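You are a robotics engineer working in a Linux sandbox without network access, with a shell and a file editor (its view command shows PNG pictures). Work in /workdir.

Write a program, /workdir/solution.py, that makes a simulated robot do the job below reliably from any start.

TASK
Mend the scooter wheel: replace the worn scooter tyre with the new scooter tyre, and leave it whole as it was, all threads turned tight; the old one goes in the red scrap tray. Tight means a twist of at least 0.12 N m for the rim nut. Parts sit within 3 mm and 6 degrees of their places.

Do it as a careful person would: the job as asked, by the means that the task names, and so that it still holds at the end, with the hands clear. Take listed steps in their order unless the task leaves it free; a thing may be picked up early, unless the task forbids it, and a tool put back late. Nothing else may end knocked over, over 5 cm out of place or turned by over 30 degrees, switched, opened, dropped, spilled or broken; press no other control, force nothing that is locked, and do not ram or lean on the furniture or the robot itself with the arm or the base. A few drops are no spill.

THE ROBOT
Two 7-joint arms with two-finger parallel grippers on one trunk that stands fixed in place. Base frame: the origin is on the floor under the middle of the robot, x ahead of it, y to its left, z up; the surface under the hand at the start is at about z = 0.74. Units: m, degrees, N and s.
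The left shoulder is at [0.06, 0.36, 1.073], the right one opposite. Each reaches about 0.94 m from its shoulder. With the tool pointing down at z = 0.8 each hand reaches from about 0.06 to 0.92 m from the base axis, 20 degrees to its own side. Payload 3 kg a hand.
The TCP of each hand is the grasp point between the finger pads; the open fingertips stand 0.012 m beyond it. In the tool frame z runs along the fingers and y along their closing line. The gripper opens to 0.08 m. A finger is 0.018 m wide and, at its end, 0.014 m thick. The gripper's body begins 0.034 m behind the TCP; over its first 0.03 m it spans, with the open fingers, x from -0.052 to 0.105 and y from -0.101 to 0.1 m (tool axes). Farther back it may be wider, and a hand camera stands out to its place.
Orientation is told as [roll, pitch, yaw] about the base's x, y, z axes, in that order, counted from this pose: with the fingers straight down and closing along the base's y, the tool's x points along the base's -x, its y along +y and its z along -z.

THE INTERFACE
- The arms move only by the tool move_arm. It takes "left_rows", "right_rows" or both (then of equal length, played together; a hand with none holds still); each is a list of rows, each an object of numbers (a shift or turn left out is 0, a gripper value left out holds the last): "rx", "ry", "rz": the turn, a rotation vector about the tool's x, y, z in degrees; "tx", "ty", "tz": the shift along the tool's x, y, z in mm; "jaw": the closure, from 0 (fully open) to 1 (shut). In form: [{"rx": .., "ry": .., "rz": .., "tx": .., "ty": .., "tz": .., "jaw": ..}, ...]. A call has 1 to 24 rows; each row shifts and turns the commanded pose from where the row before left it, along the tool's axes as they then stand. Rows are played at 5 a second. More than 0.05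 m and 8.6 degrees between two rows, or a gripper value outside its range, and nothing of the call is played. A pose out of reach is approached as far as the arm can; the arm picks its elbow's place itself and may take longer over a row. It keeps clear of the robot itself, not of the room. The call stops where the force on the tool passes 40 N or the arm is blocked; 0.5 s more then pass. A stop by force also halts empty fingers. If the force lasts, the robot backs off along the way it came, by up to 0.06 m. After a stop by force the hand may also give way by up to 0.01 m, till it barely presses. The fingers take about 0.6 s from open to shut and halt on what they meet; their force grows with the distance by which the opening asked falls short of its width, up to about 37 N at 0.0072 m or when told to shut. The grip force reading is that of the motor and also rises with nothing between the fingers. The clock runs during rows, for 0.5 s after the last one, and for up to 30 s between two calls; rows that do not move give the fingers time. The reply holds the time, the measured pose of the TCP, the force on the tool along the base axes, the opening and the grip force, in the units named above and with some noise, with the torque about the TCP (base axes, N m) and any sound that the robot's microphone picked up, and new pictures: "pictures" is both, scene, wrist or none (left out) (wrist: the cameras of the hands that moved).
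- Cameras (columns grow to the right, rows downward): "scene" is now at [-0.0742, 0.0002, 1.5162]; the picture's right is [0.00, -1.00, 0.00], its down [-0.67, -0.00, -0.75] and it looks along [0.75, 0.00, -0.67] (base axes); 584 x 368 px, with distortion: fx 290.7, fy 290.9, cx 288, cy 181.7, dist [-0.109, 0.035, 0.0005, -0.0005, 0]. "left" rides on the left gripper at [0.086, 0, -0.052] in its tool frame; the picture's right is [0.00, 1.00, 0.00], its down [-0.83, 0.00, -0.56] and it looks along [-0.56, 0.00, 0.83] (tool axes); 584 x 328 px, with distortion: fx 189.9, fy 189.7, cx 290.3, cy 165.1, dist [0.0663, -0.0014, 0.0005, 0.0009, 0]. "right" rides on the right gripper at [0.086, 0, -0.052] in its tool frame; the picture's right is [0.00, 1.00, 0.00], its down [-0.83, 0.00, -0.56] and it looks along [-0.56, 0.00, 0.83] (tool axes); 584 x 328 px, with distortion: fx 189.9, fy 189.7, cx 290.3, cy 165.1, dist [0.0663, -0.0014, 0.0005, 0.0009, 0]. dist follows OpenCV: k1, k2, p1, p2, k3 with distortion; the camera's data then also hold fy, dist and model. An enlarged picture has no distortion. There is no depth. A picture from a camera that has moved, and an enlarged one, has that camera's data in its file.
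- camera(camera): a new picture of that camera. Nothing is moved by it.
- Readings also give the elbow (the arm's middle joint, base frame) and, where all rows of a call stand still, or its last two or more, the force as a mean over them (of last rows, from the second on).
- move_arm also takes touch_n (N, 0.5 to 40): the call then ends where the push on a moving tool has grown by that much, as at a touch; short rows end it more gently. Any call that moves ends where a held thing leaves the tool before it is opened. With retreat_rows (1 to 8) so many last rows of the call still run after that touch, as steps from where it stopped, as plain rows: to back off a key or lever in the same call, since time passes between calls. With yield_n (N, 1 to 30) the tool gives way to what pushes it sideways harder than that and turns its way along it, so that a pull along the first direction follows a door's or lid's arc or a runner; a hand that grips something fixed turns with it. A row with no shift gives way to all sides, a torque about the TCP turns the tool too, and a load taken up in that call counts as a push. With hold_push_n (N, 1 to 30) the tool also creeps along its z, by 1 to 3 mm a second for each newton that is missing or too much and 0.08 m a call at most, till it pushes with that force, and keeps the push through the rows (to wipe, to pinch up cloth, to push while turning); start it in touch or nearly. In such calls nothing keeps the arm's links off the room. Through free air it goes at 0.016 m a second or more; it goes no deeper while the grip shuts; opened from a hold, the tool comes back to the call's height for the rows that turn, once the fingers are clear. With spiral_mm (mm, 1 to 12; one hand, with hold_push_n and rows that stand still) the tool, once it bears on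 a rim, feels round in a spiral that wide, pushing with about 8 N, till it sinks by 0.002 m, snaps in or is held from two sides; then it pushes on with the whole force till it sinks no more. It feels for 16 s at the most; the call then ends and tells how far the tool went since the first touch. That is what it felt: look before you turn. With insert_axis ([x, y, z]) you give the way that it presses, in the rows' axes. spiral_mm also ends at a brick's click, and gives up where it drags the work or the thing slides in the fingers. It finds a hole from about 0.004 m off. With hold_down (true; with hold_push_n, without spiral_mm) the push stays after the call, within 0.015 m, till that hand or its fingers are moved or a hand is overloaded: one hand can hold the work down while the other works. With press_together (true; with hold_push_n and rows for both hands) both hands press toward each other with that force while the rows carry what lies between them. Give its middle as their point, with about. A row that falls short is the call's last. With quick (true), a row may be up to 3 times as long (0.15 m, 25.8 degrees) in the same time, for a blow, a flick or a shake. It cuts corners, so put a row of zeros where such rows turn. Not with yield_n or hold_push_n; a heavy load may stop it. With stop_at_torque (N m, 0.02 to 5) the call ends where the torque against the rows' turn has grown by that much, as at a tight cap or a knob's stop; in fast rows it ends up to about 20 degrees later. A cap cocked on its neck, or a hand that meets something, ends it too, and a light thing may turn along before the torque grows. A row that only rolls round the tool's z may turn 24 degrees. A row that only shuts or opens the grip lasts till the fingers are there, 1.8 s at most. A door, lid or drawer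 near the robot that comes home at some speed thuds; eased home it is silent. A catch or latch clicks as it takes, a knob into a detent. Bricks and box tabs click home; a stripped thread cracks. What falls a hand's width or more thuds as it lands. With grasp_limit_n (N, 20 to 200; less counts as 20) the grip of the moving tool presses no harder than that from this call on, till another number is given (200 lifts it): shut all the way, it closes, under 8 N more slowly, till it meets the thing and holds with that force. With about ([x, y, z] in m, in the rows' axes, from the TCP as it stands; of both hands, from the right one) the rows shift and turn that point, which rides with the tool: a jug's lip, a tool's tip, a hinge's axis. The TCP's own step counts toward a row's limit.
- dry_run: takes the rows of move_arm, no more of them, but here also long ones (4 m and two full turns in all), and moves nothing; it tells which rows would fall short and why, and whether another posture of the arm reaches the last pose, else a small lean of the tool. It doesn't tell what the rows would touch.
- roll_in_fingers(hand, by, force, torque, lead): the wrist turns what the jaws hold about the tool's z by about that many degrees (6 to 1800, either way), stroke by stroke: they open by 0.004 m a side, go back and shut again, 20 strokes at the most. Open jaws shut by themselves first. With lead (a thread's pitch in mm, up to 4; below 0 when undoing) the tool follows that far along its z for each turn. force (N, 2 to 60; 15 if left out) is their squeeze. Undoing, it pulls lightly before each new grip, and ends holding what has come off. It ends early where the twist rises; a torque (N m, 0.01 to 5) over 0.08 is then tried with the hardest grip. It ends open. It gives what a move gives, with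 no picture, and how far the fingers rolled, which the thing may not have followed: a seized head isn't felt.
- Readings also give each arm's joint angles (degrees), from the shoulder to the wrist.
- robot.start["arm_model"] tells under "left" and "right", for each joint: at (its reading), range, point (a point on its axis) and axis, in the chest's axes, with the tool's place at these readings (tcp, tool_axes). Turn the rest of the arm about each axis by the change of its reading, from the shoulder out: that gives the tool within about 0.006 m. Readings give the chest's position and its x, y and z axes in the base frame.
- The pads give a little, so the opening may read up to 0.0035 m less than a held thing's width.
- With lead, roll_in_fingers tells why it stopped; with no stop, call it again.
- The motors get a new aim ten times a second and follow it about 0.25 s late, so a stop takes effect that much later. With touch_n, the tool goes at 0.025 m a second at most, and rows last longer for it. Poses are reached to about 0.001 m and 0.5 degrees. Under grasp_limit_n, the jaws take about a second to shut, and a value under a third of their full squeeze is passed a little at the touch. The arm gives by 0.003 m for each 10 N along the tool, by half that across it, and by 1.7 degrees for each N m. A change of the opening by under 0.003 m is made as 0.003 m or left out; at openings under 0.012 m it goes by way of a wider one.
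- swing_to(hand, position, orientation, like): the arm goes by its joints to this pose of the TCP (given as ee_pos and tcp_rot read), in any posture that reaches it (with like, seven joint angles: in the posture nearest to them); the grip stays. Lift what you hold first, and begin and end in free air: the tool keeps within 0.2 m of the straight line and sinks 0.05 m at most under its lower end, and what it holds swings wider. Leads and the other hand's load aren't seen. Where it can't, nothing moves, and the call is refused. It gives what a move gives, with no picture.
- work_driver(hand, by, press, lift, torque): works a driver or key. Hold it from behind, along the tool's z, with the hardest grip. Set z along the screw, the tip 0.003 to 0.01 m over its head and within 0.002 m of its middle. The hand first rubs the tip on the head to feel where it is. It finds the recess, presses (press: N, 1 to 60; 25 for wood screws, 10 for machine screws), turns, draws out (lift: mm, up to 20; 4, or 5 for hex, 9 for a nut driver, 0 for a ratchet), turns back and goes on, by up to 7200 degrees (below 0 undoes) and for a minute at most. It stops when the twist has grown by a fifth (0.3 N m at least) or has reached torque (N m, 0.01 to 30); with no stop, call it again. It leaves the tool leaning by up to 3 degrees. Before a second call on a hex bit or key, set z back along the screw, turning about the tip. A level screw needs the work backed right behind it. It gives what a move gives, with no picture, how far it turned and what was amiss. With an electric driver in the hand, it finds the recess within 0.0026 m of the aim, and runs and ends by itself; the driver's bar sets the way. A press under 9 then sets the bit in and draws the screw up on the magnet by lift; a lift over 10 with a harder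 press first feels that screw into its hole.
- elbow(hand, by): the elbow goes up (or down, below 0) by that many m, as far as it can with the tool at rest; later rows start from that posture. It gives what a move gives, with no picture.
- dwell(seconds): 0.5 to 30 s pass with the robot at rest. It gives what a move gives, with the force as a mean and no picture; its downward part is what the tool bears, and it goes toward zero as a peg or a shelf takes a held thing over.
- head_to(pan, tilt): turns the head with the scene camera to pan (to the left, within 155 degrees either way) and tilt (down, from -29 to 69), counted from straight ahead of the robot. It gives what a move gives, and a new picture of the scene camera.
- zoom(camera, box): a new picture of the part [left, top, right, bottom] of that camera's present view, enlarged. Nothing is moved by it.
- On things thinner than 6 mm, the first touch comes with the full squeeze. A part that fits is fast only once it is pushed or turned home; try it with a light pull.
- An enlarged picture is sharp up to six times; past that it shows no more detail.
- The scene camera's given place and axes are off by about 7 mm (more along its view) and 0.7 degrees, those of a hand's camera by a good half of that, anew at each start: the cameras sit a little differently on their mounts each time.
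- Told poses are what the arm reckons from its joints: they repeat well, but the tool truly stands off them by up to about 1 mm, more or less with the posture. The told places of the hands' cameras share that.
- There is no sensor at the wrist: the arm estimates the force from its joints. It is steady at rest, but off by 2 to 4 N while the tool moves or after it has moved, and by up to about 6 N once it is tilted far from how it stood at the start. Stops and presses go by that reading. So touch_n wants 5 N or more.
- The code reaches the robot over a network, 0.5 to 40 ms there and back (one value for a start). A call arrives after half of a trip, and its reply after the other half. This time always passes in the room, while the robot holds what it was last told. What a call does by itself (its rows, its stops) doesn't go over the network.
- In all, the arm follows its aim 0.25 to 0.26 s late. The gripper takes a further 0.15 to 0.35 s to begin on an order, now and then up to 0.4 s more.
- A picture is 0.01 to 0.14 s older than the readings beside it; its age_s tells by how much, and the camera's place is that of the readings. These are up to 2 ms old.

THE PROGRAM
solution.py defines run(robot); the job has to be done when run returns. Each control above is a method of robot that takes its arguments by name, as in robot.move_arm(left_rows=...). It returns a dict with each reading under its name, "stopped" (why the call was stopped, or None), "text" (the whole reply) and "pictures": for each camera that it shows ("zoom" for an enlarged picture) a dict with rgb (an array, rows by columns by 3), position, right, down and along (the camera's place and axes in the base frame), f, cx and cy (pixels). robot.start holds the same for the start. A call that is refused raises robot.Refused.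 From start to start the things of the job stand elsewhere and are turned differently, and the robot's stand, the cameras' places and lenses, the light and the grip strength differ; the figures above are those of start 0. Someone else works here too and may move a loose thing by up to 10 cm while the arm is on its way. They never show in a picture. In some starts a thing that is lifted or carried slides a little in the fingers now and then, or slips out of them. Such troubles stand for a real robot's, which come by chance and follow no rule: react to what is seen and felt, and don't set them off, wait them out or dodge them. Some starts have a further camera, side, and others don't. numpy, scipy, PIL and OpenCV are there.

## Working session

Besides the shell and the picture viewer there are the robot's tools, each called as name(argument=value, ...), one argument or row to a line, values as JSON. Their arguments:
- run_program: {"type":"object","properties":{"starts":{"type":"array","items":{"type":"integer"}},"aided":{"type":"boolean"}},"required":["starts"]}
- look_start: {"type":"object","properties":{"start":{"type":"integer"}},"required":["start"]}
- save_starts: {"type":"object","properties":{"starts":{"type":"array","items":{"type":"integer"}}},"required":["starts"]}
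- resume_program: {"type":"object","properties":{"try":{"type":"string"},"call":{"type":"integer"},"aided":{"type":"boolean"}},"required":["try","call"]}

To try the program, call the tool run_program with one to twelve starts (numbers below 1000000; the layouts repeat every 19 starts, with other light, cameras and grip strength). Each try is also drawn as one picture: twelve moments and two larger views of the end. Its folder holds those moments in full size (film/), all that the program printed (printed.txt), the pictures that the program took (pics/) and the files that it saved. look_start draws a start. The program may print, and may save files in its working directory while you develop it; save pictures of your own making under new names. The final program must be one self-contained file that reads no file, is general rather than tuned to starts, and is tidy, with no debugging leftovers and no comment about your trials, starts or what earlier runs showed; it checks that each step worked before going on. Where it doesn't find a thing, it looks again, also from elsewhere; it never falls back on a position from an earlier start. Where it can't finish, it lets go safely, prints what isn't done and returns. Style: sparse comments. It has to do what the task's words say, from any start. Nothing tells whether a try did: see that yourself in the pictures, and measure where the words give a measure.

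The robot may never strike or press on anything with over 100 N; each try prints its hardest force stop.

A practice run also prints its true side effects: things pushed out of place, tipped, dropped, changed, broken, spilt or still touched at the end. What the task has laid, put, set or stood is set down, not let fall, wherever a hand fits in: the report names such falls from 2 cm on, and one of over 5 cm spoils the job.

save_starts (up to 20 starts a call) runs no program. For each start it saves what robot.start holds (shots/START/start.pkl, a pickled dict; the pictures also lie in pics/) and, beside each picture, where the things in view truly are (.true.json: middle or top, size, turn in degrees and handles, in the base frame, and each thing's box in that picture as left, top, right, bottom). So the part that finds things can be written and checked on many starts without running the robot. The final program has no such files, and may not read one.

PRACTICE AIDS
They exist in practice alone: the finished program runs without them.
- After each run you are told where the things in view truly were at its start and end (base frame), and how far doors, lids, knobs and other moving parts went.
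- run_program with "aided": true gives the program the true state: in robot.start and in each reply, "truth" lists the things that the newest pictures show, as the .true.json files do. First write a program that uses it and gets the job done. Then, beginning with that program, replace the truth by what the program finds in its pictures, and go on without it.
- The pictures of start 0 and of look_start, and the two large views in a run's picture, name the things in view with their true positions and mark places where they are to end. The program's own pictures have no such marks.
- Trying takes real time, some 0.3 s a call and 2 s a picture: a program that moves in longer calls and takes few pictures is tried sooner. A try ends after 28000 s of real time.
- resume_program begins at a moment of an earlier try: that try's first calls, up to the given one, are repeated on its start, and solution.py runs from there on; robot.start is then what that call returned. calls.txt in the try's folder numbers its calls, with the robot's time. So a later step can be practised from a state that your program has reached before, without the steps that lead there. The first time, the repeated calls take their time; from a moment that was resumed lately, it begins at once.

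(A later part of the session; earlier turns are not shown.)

View /tmp/m.png

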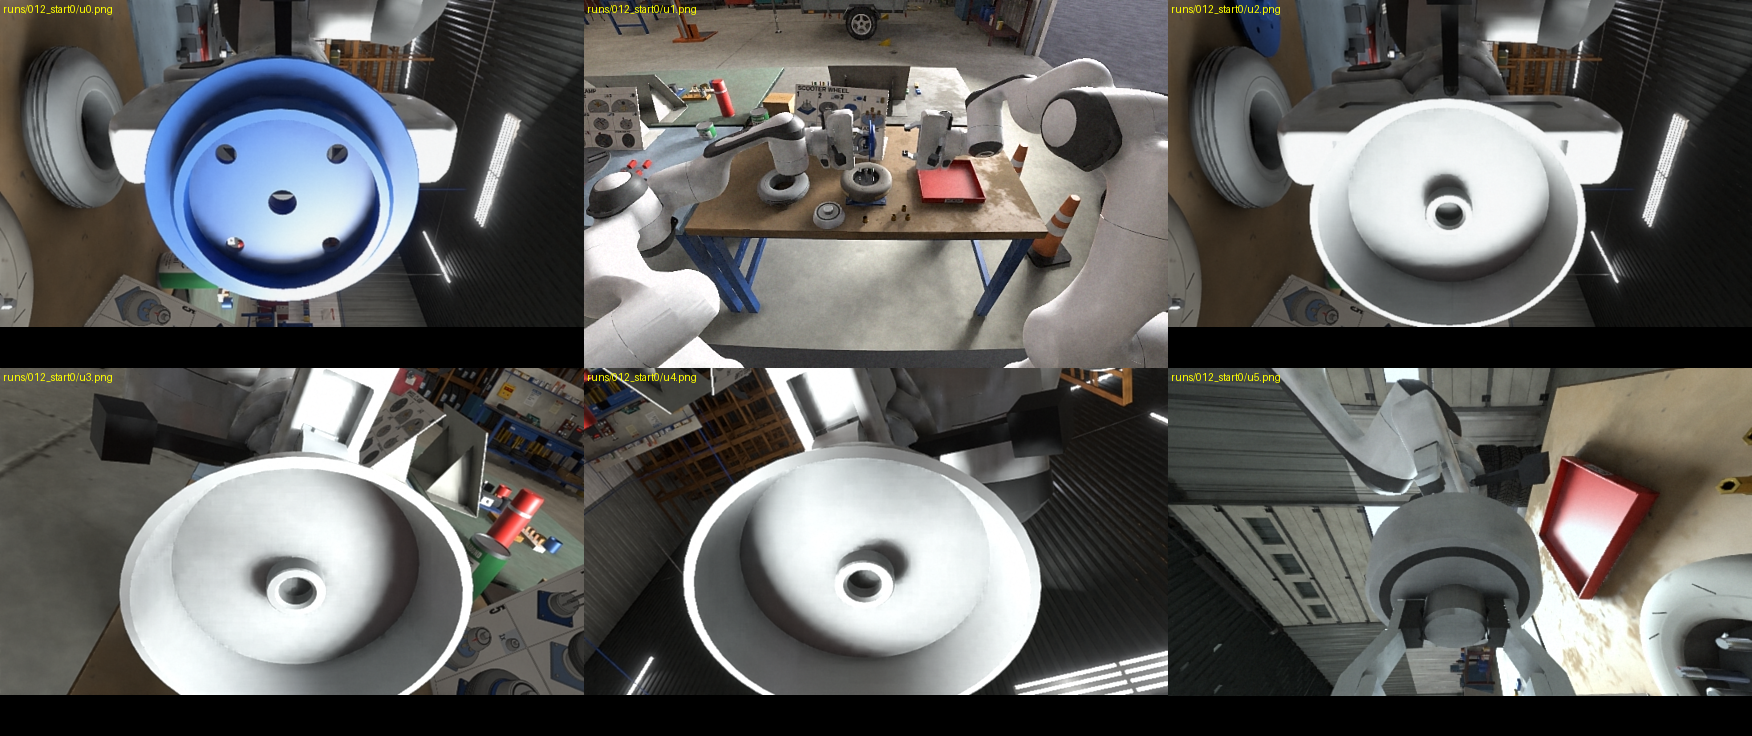

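```bash
cd /workdir && ls && ls dev runs && cat dev/xcore.py && cat dev/v0.py && cat dev/logwrap.py
```

```text
dev
mont.py
pics
runs
shots
solution.py
start0
dev:
e1.py
e10.py
e2.py
e3.py
e4.py
e5.py
e6.py
e7.py
e8.py
e9.py
logwrap.py
m1.py
m2.py
mount0.npy
v0.py
xcore.py

runs:
002_start14
003_start0
004_start0
005_start0
006_start0
007_start0
008_start0
009_start0
010_start1
010_start10
010_start11
010_start12
010_start2
010_start3
010_start4
010_start5
010_start6
010_start7
010_start8
010_start9
011_start11
011_start20
011_start21
011_start22
011_start23
011_start24
011_start25
011_start26
011_start27
011_start28
011_start29
011_start30
012_start0
import numpy as np, pickle, time
from scipy.spatial.transform import Rotation as Rot
R0 = np.diag([-1.0, 1.0, -1.0])
np.set_printoptions(precision=4, suppress=True, linewidth=160)
def down(yaw=0.0, pitch=0.0, roll=0.0):
    return Rot.from_euler('xyz', [roll, pitch, yaw], degrees=True).as_matrix() @ R0
class X:
    def __init__(s, robot):
        s.r = robot; s.st = dict(robot.start); s.pics = {}
    def call(s, name, **kw):
        r = getattr(s.r, name)(**kw)
        s.st.update(r); s.last = r
        return r
    def p(s, h): return np.array(s.st[h+'_ee_pos'], float)
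    def R(s, h): return Rot.from_euler('xyz', s.st[h+'_tcp_rot'], degrees=True).as_matrix() @ R0
    def show(s, h, tag=''):
        t = s.st
        extra = [l for l in s.last['text'].split('\n') if not l.startswith(('left_', 'right_', 'chest', 'head', 'time_s', 'left joints', 'right joints'))]
        print(tag, 't', t['time_s'], 'p', t[h+'_ee_pos'], 'r', t[h+'_tcp_rot'], 'F', t[h+'_force'], 'T', t[h+'_wrist_torque'], 'w', t[h+'_width'], t[h+'_grip_force'], 'STOP' if s.last['stopped'] else '', (s.last['stopped'] or '')[:70], [e for e in extra if not e.startswith('stopped')] or '')
    def rows(s, h, p, R=None, step=0.04, turn=8.0):
        p0, Ra = s.p(h), s.R(h)
        R = Ra if R is None else R
        rv = Rot.from_matrix(Ra.T @ R).as_rotvec(degrees=True)
        d = np.asarray(p, float) - p0
        n = max(1, int(np.ceil(max(np.linalg.norm(d)/step, np.linalg.norm(rv)/turn))))
        out = []
        for i in range(n):
            Ri = Ra @ Rot.from_rotvec(rv*i/n, degrees=True).as_matrix()
            t = Ri.T @ d / n * 1000
            out.append(dict(tx=t[0], ty=t[1], tz=t[2], rx=rv[0]/n, ry=rv[1]/n, rz=rv[2]/n))
        return [{k: float(v) for k, v in r.items()} for r in out]
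    def go(s, h, p, R=None, step=0.04, turn=8.0, jaw=None, tag='go', **kw):
        rows = s.rows(h, p, R, step, turn)
        if jaw is not None: rows[0]['jaw'] = jaw
        for i in range(0, len(rows), 24):
            r = s.call('move_arm', **{h+'_rows': rows[i:i+24]}, **kw)
            if r['stopped']: break
        s.show(h, tag + ' err %s' % ((s.p(h)-p)*1000).round(1))
        return r
    def raw(s, h, rows, tag='raw', **kw):
        r = s.call('move_arm', **{h+'_rows': rows}, **kw); s.show(h, tag); return r
    def jaw(s, h, w, **kw):
        return s.raw(h, [dict(jaw=float(np.clip(1-w/0.08, 0, 1)))], tag='jaw', **kw)
    def pic(s, cam, name, box=None):
        r = s.r.zoom(camera=cam, box=box) if box else s.r.camera(camera=cam)
        p = dict(r['pictures']['zoom' if box else cam])
        if cam in ('left', 'right'): p['tcp'] = s.p(cam); p['R'] = s.R(cam); p['width'] = s.st[cam+'_width']
        p['truth'] = r.get('truth')
        s.pics[name] = p
        from PIL import Image
        Image.fromarray(p['rgb']).save(name+'.png')
        pickle.dump(s.pics, open('pics.pkl', 'wb'))
        return p
    def truth(s, *names, cam='scene'):
        r = s.r.camera(camera=cam)
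        for t in r.get('truth') or []:
            if any(n in t['name'] for n in names): print('   TRUE', t['name'], t.get('centre'), t.get('yaw'), t.get('tilt'), t.get('foot_top_z'))
    def near(s, name, p, cam, rad=0.02):
        r = s.r.camera(camera=cam)
        for t in r.get('truth') or []:
            if name in t['name'] and 'centre' in t and np.linalg.norm(np.array(t['centre'][:2])-p[:2])<rad: print('   TRUE', t['name'], t.get('centre'), t.get('yaw'), t.get('tilt'), t.get('foot_top_z'))
import numpy as np, cv2, pickle
from scipy.spatial.transform import Rotation as Rot
from scipy.optimize import least_squares
from PIL import Image
np.set_printoptions(precision=4, suppress=True, linewidth=160)
class View:
    def __init__(s, pic, mount=None):
        s.pic=pic; s.rgb=pic['rgb']; s.f=np.array([pic['f'],pic.get('fy',pic['f'])]); s.c=np.array([pic['cx'],pic['cy']])
        s.dist=np.array(pic.get('dist',np.zeros(5)),float)
        s.A0=Rot.from_matrix(np.column_stack([pic['right'],pic['down'],pic['along']])).as_matrix(); s.p0=np.array(pic['position'])
        s.set(np.zeros(6) if mount is None else mount)
        s.img=cv2.GaussianBlur(s.rgb.astype(np.float32),(0,0),0.8)
    def set(s,m):
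        s.A=s.A0@Rot.from_rotvec(m[3:6]).as_matrix(); s.p=s.p0+s.A0@m[:3]
    def px(s,P):
        q=(np.asarray(P)-s.p)@s.A; x=q[...,0]/q[...,2]; y=q[...,1]/q[...,2]
        k1,k2,p1,p2,k3=s.dist; r=x*x+y*y; g=1+r*(k1+r*(k2+r*k3))
        return np.stack([x*g+2*p1*x*y+p2*(r+2*x*x), y*g+p1*(r+2*y*y)+2*p2*x*y],-1)*s.f+s.c
    def ray(s,uv):
        K=np.array([[s.f[0],0,s.c[0]],[0,s.f[1],s.c[1]],[0,0,1]])
        q=cv2.undistortPoints(np.array(uv,float).reshape(-1,1,2),K,s.dist)[:,0]
        return np.c_[q,np.ones(len(q))]@s.A.T
    def at(s,uv,z):
        r=s.ray(uv); return s.p+r*((z-s.p[2])/r[:,2:])
    def edges(s,P,T,reach,pol=None):
        u=s.px(P); t=s.px(P+1e-4*T)-u; t/=np.linalg.norm(t,axis=1,keepdims=True); n=np.c_[-t[:,1],t[:,0]]
        d=np.arange(-reach-.5,reach+.6,.25)
        g=(u[:,None]+d[None,:,None]*n[:,None]).astype(np.float32)
        pr=cv2.remap(s.img,g[...,0],g[...,1],cv2.INTER_CUBIC,borderMode=cv2.BORDER_REPLICATE)
        dd=pr[:,4:]-pr[:,:-4]; m=np.linalg.norm(dd,axis=2) if pol is None else dd@np.array(pol,np.float32); k=m.argmax(1)
        H,W=s.rgb.shape[:2]
        ok=(k>0)&(k<m.shape[1]-1)&(m.max(1)>3)&(u[:,0]>3)&(u[:,0]<W-4)&(u[:,1]>3)&(u[:,1]<H-4)
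        return u+d[2:-2][k,None]*n, n, ok
def circ(c,r,n=120):
    a=np.linspace(0,2*np.pi,n,endpoint=False)
    return np.array(c)+r*np.c_[np.cos(a),np.sin(a),0*a], np.c_[-np.sin(a),np.cos(a),0*a]
def tri(obs):
    A=np.zeros((3,3));b=np.zeros(3)
    for v,uv in obs:
        r=v.ray([uv])[0]; r/=np.linalg.norm(r); M=np.eye(3)-np.outer(r,r); A+=M; b+=M@v.p
    return np.linalg.solve(A,b)
def draw(v,Ps,sc=2):
    im=cv2.resize(v.rgb,None,fx=sc,fy=sc,interpolation=cv2.INTER_CUBIC)
    for P in Ps:
        for u in v.px(P):
            if np.abs(u).max()<5000: cv2.circle(im,tuple(int(round(a)) for a in (u+.5)*sc-.5),1,(255,0,255),-1)
    return im
_run=run
def run(robot):
    import contextlib
    with open('log.txt','w') as f, contextlib.redirect_stdout(f): _run(robot)
```

View /workdir/start0/pics/000_scene.png

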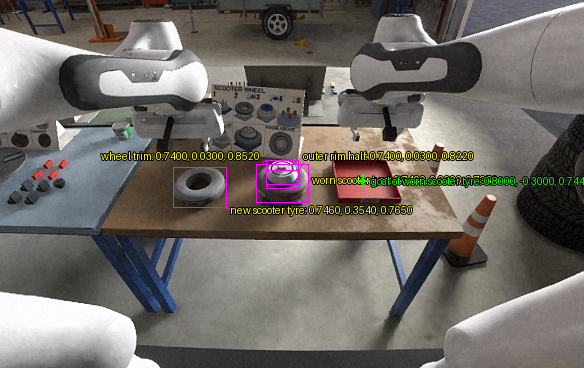

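```bash
cd /workdir && cat mont.py && ls runs/008_start0/*.png | tr '\n' ' ' && ls runs/010_start1/*.png | tr '\n' ' ' && cat dev/e8.py && python3 mont.py /tmp/a.png 3 runs/010_start1/{s0,c0,c1,c2,c3,h0,h1,p0,n0,n1,t0,t1}.png
```

```text
#!/usr/bin/env python3
import sys
from PIL import Image, ImageDraw
out, cols = sys.argv[1], int(sys.argv[2])
args = sys.argv[3:]
sc = 1.0
if args[0].startswith('x'):
    sc = float(args[0][1:]); args = args[1:]
ims = [Image.open(f).convert('RGB') for f in args]
ims = [i.resize((int(i.width*sc), int(i.height*sc)), Image.LANCZOS) for i in ims]
w = max(i.width for i in ims); h = max(i.height for i in ims)
rows = (len(ims)+cols-1)//cols
M = Image.new('RGB', (w*cols, h*rows))
for k, i in enumerate(ims):
    ImageDraw.Draw(i).text((3,3), '/'.join(args[k].split('/')[-3:])[-40:], fill=(255,255,0))
    M.paste(i, (k % cols*w, k//cols*h))
M.save(out)
runs/008_start0/film.png runs/008_start0/n0_a.png runs/008_start0/n0_b.png runs/008_start0/n0_c.png runs/008_start0/n0_d.png runs/008_start0/n0_e.png runs/008_start0/n1_a.png runs/008_start0/n1_b.png runs/008_start0/n1_c.png runs/008_start0/n1_d.png runs/008_start0/n1_e.png runs/008_start0/n2_a.png runs/008_start0/n2_b.png runs/008_start0/n2_c.png runs/008_start0/n2_d.png runs/008_start0/n2_e.png runs/008_start0/n3_a.png runs/008_start0/n3_b.png runs/008_start0/n3_c.png runs/008_start0/n3_d.png runs/008_start0/n3_e.png runs/008_start0/r0.png runs/008_start0/r0z.png runs/008_start0/r1z.png runs/008_start0/r2.png runs/008_start0/r3.png runs/008_start0/r4.png runs/008_start0/r4z.png runs/008_start0/s0.png runs/008_start0/s1.png runs/008_start0/s2.png runs/008_start0/t0.png runs/008_start0/t0z.png runs/008_start0/t1.png runs/008_start0/t1z.png runs/010_start1/c0.png runs/010_start1/c1.png runs/010_start1/c2.png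 runs/010_start1/c3.png runs/010_start1/film.png runs/010_start1/h0.png runs/010_start1/h1.png runs/010_start1/n0.png runs/010_start1/n1.png runs/010_start1/p0.png runs/010_start1/s0.png runs/010_start1/t0.png runs/010_start1/t1.png runs/010_start1/t2.png def run(robot):
    x = X(robot)
    T={t['name']:t for t in robot.start['truth']}
    W=np.array(T['worn scooter tyre']['centre'])*[1,1,0]; N=np.array(T['new scooter tyre']['centre'])*[1,1,0]
    h,s=('left',1) if W[1]>-0.0 else ('right',-1)
    o='right' if h=='left' else 'left'
    x.pic('scene','s0',[130,110,450,250])
    x.go(o,[0.40,-0.50*s,1.10],down(0))
    x.go(h, W+[-0.06,0,0.99], down(0)); x.pic(h,'c0',[190,80,390,240])
    x.go(h, W+[0,0,0.90], down(50*s)); x.pic(h,'c1',[170,110,410,270])
    x.go(h, W+[0,0,0.90], down(-60*s)); x.pic(h,'c2',[170,110,410,270])
    x.go(h, W+[0,0,0.90], down(-170*s)); x.pic(h,'c3',[170,110,410,270])
    x.go(h, W+[0,0,0.90], down(0))
    x.go(h, W+[0,0,0.873], down(0), step=0.01)
    x.jaw(h,0)
    x.go(h, W+[0,0,0.885], down(0), step=0.002)
    x.go(h, W+[0,0,0.91], down(0), step=0.01)
    x.pic(h,'h0'); x.truth('trim')
    P=W+[-0.125,-0.16,0]
    x.go(h, P+[0,0,0.91], down(0), step=0.02)
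    x.go(h, P+[0,0,0.80], down(0), step=0.02)
    x.pic(h,'h1'); x.truth('trim')
    x.go(h, P+[0,0,0.775], down(0), step=0.002, touch_n=6)
    x.jaw(h,0.06)
    x.go(h, P+[0,0,0.90], down(0))
    x.pic(h,'p0')
    sh=np.array([0.06,0.36*s,0])
    F=W+np.sign(W-sh)*0.024
    x.go(h, F+[0,0,0.875], down(0), jaw=0.5); x.pic(h,'n0',[190,100,390,260]); print(x.st[h+'_joint angles'])
    x.go(h, F+[0,0,0.875], down(-179*s)); x.pic(h,'n1',[190,130,390,270]); print(x.st[h+'_joint angles'])
    x.raw(h,[dict(rz=-24.0*s)]*10); print(x.st[h+'_joint angles'])
    x.raw(h,[dict(rz=24.0*s)]*10); print(x.st[h+'_joint angles'])
    x.raw(h,[dict(rz=-24.0*s)]*10); print(x.st[h+'_joint angles'])
    x.go(h, W+[-0.05,0,0.95], down(0))
    if h=='right':
        x.go(h,[0.40,-0.50,1.10],down(0)); h='left'
    x.go(h, N+[-0.06,0,0.93], down(0), jaw=0.3); t=x.pic(h,'t0')['truth']
    N2=np.array([q for q in t if q['name']=='new scooter tyre'][0]['centre'])*[1,1,0]; print('MOVED',N2-N); N=N2
    x.go(h, N+[0,0,0.84], down(0)); t=x.pic(h,'t1',[120,20,460,270])['truth']
    N2=np.array([q for q in t if q['name']=='new scooter tyre'][0]['centre'])*[1,1,0]; print('MOVED',N2-N); N=N2
    x.go(h, N+[0,0,0.82], down(0))
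    if np.linalg.norm(x.p(h)[:2]-N[:2])>0.004: return
    x.go(h, N+[0,0,0.7905], down(0), step=0.01)
    x.raw(h,[dict(jaw=0.0)])
    x.go(h, N+[0,0,0.83], down(0), step=0.01); x.pic(h,'t2'); x.truth('new')
    x.go(h, N+[-0.05,0.05,0.83], down(-40), step=0.01); x.truth('new')
    x.go(h, N+[0,0,0.80], down(0), step=0.01); x.truth('new')
    x.go(h, N+[0,0,0.78], down(0), step=0.002, touch_n=8)
    x.jaw(h,0.055)
    x.go(h, N+[-0.05,0,0.93], down(0))
```

View /tmp/a.png

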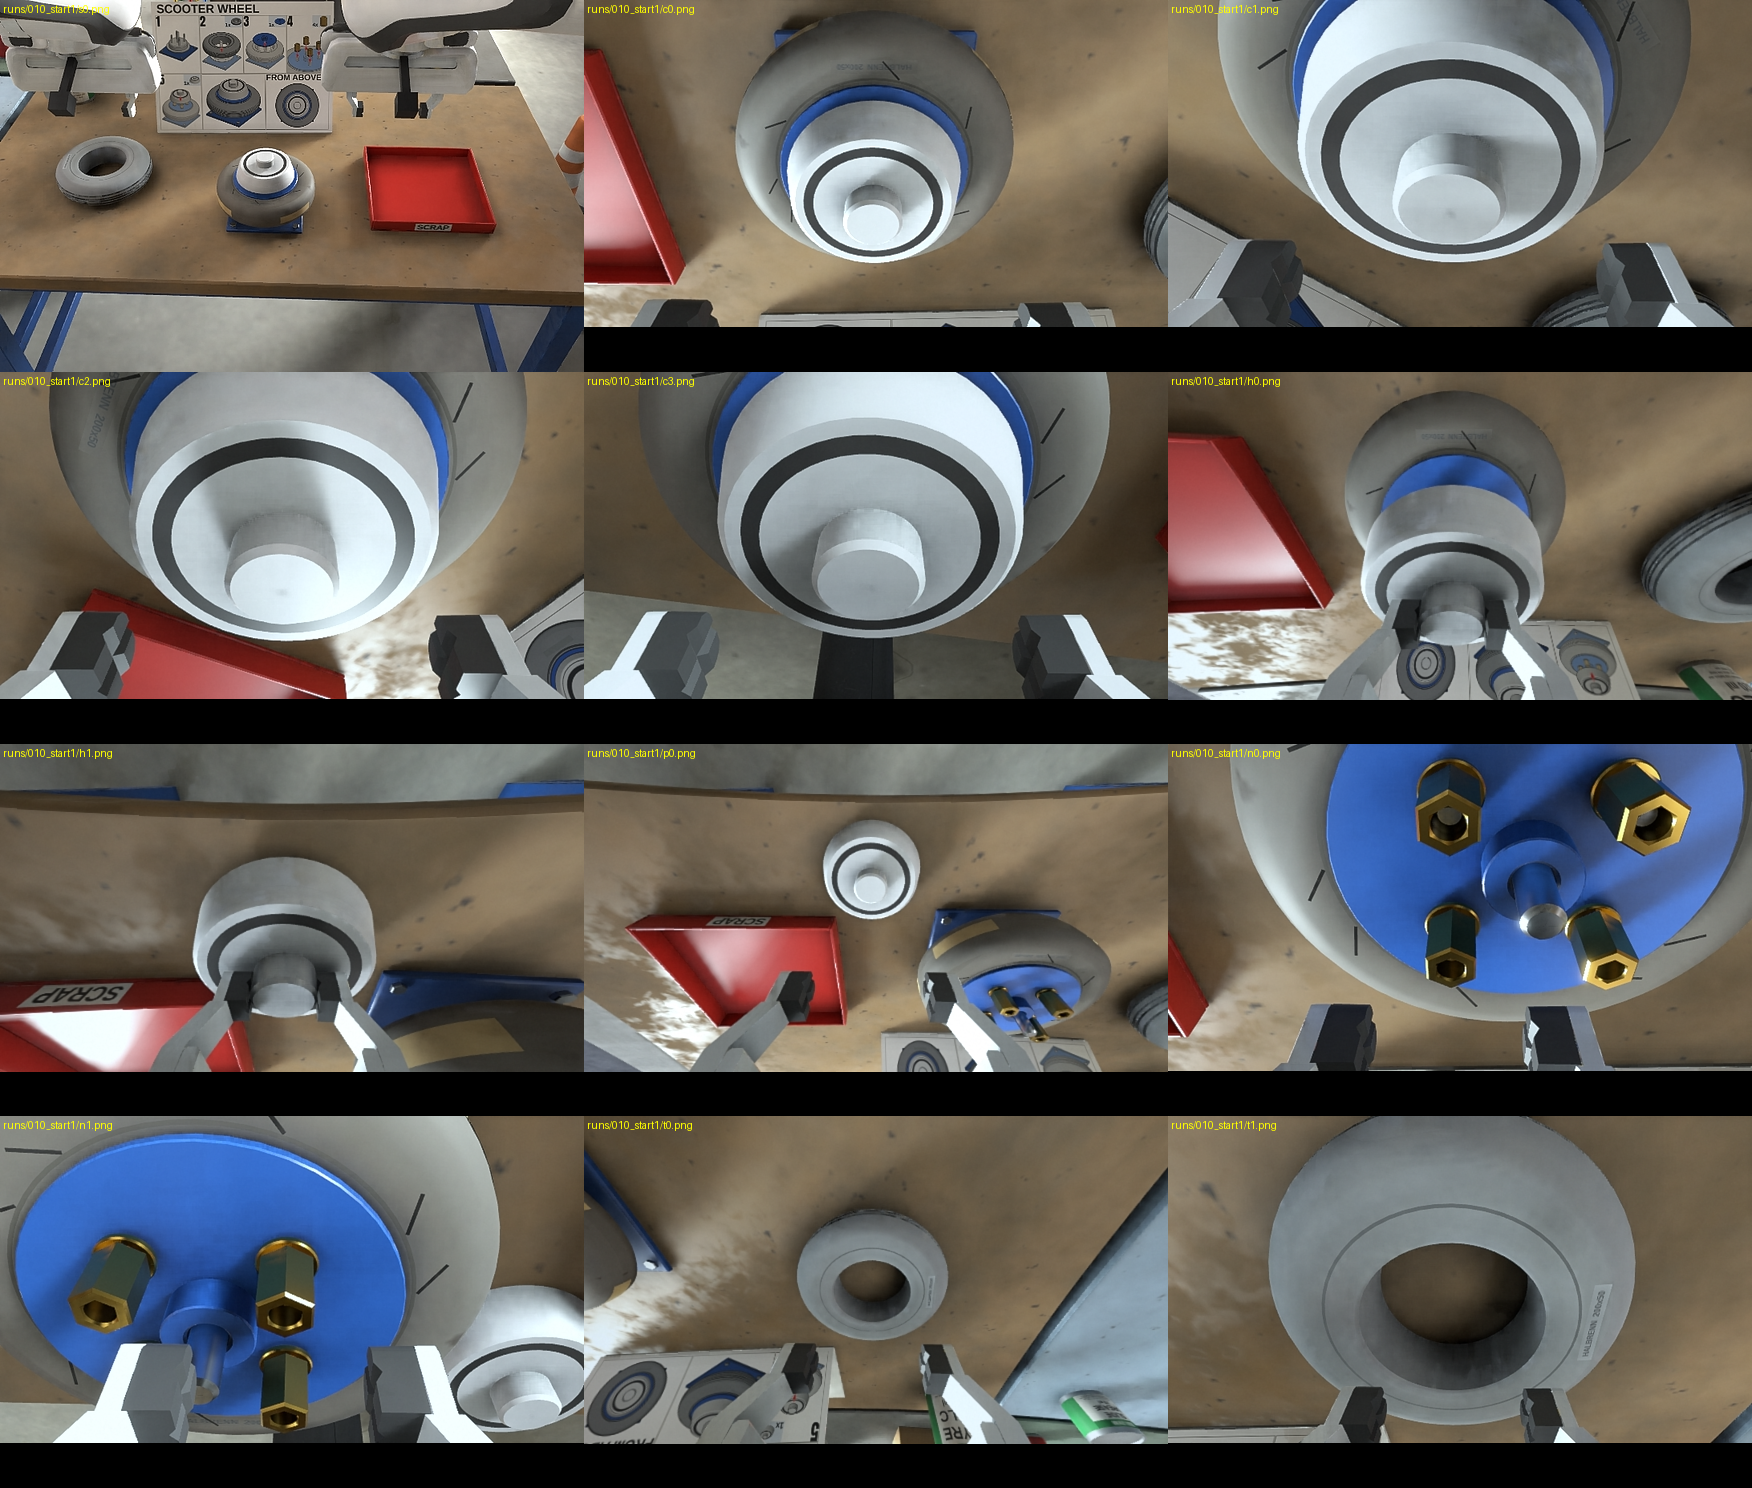

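```bash
cd /workdir && python3 mont.py /tmp/a.png 3 runs/008_start0/{n0_a,n0_b,n0_c,n0_d,n0_e,n3_e,r0z,r1z,r2,r4z,t0z,t1z,s0,s1,s2}.png; cat runs/012_start0/printed.txt | cut -c1-260 | head -30
```

```text
(no output)
```

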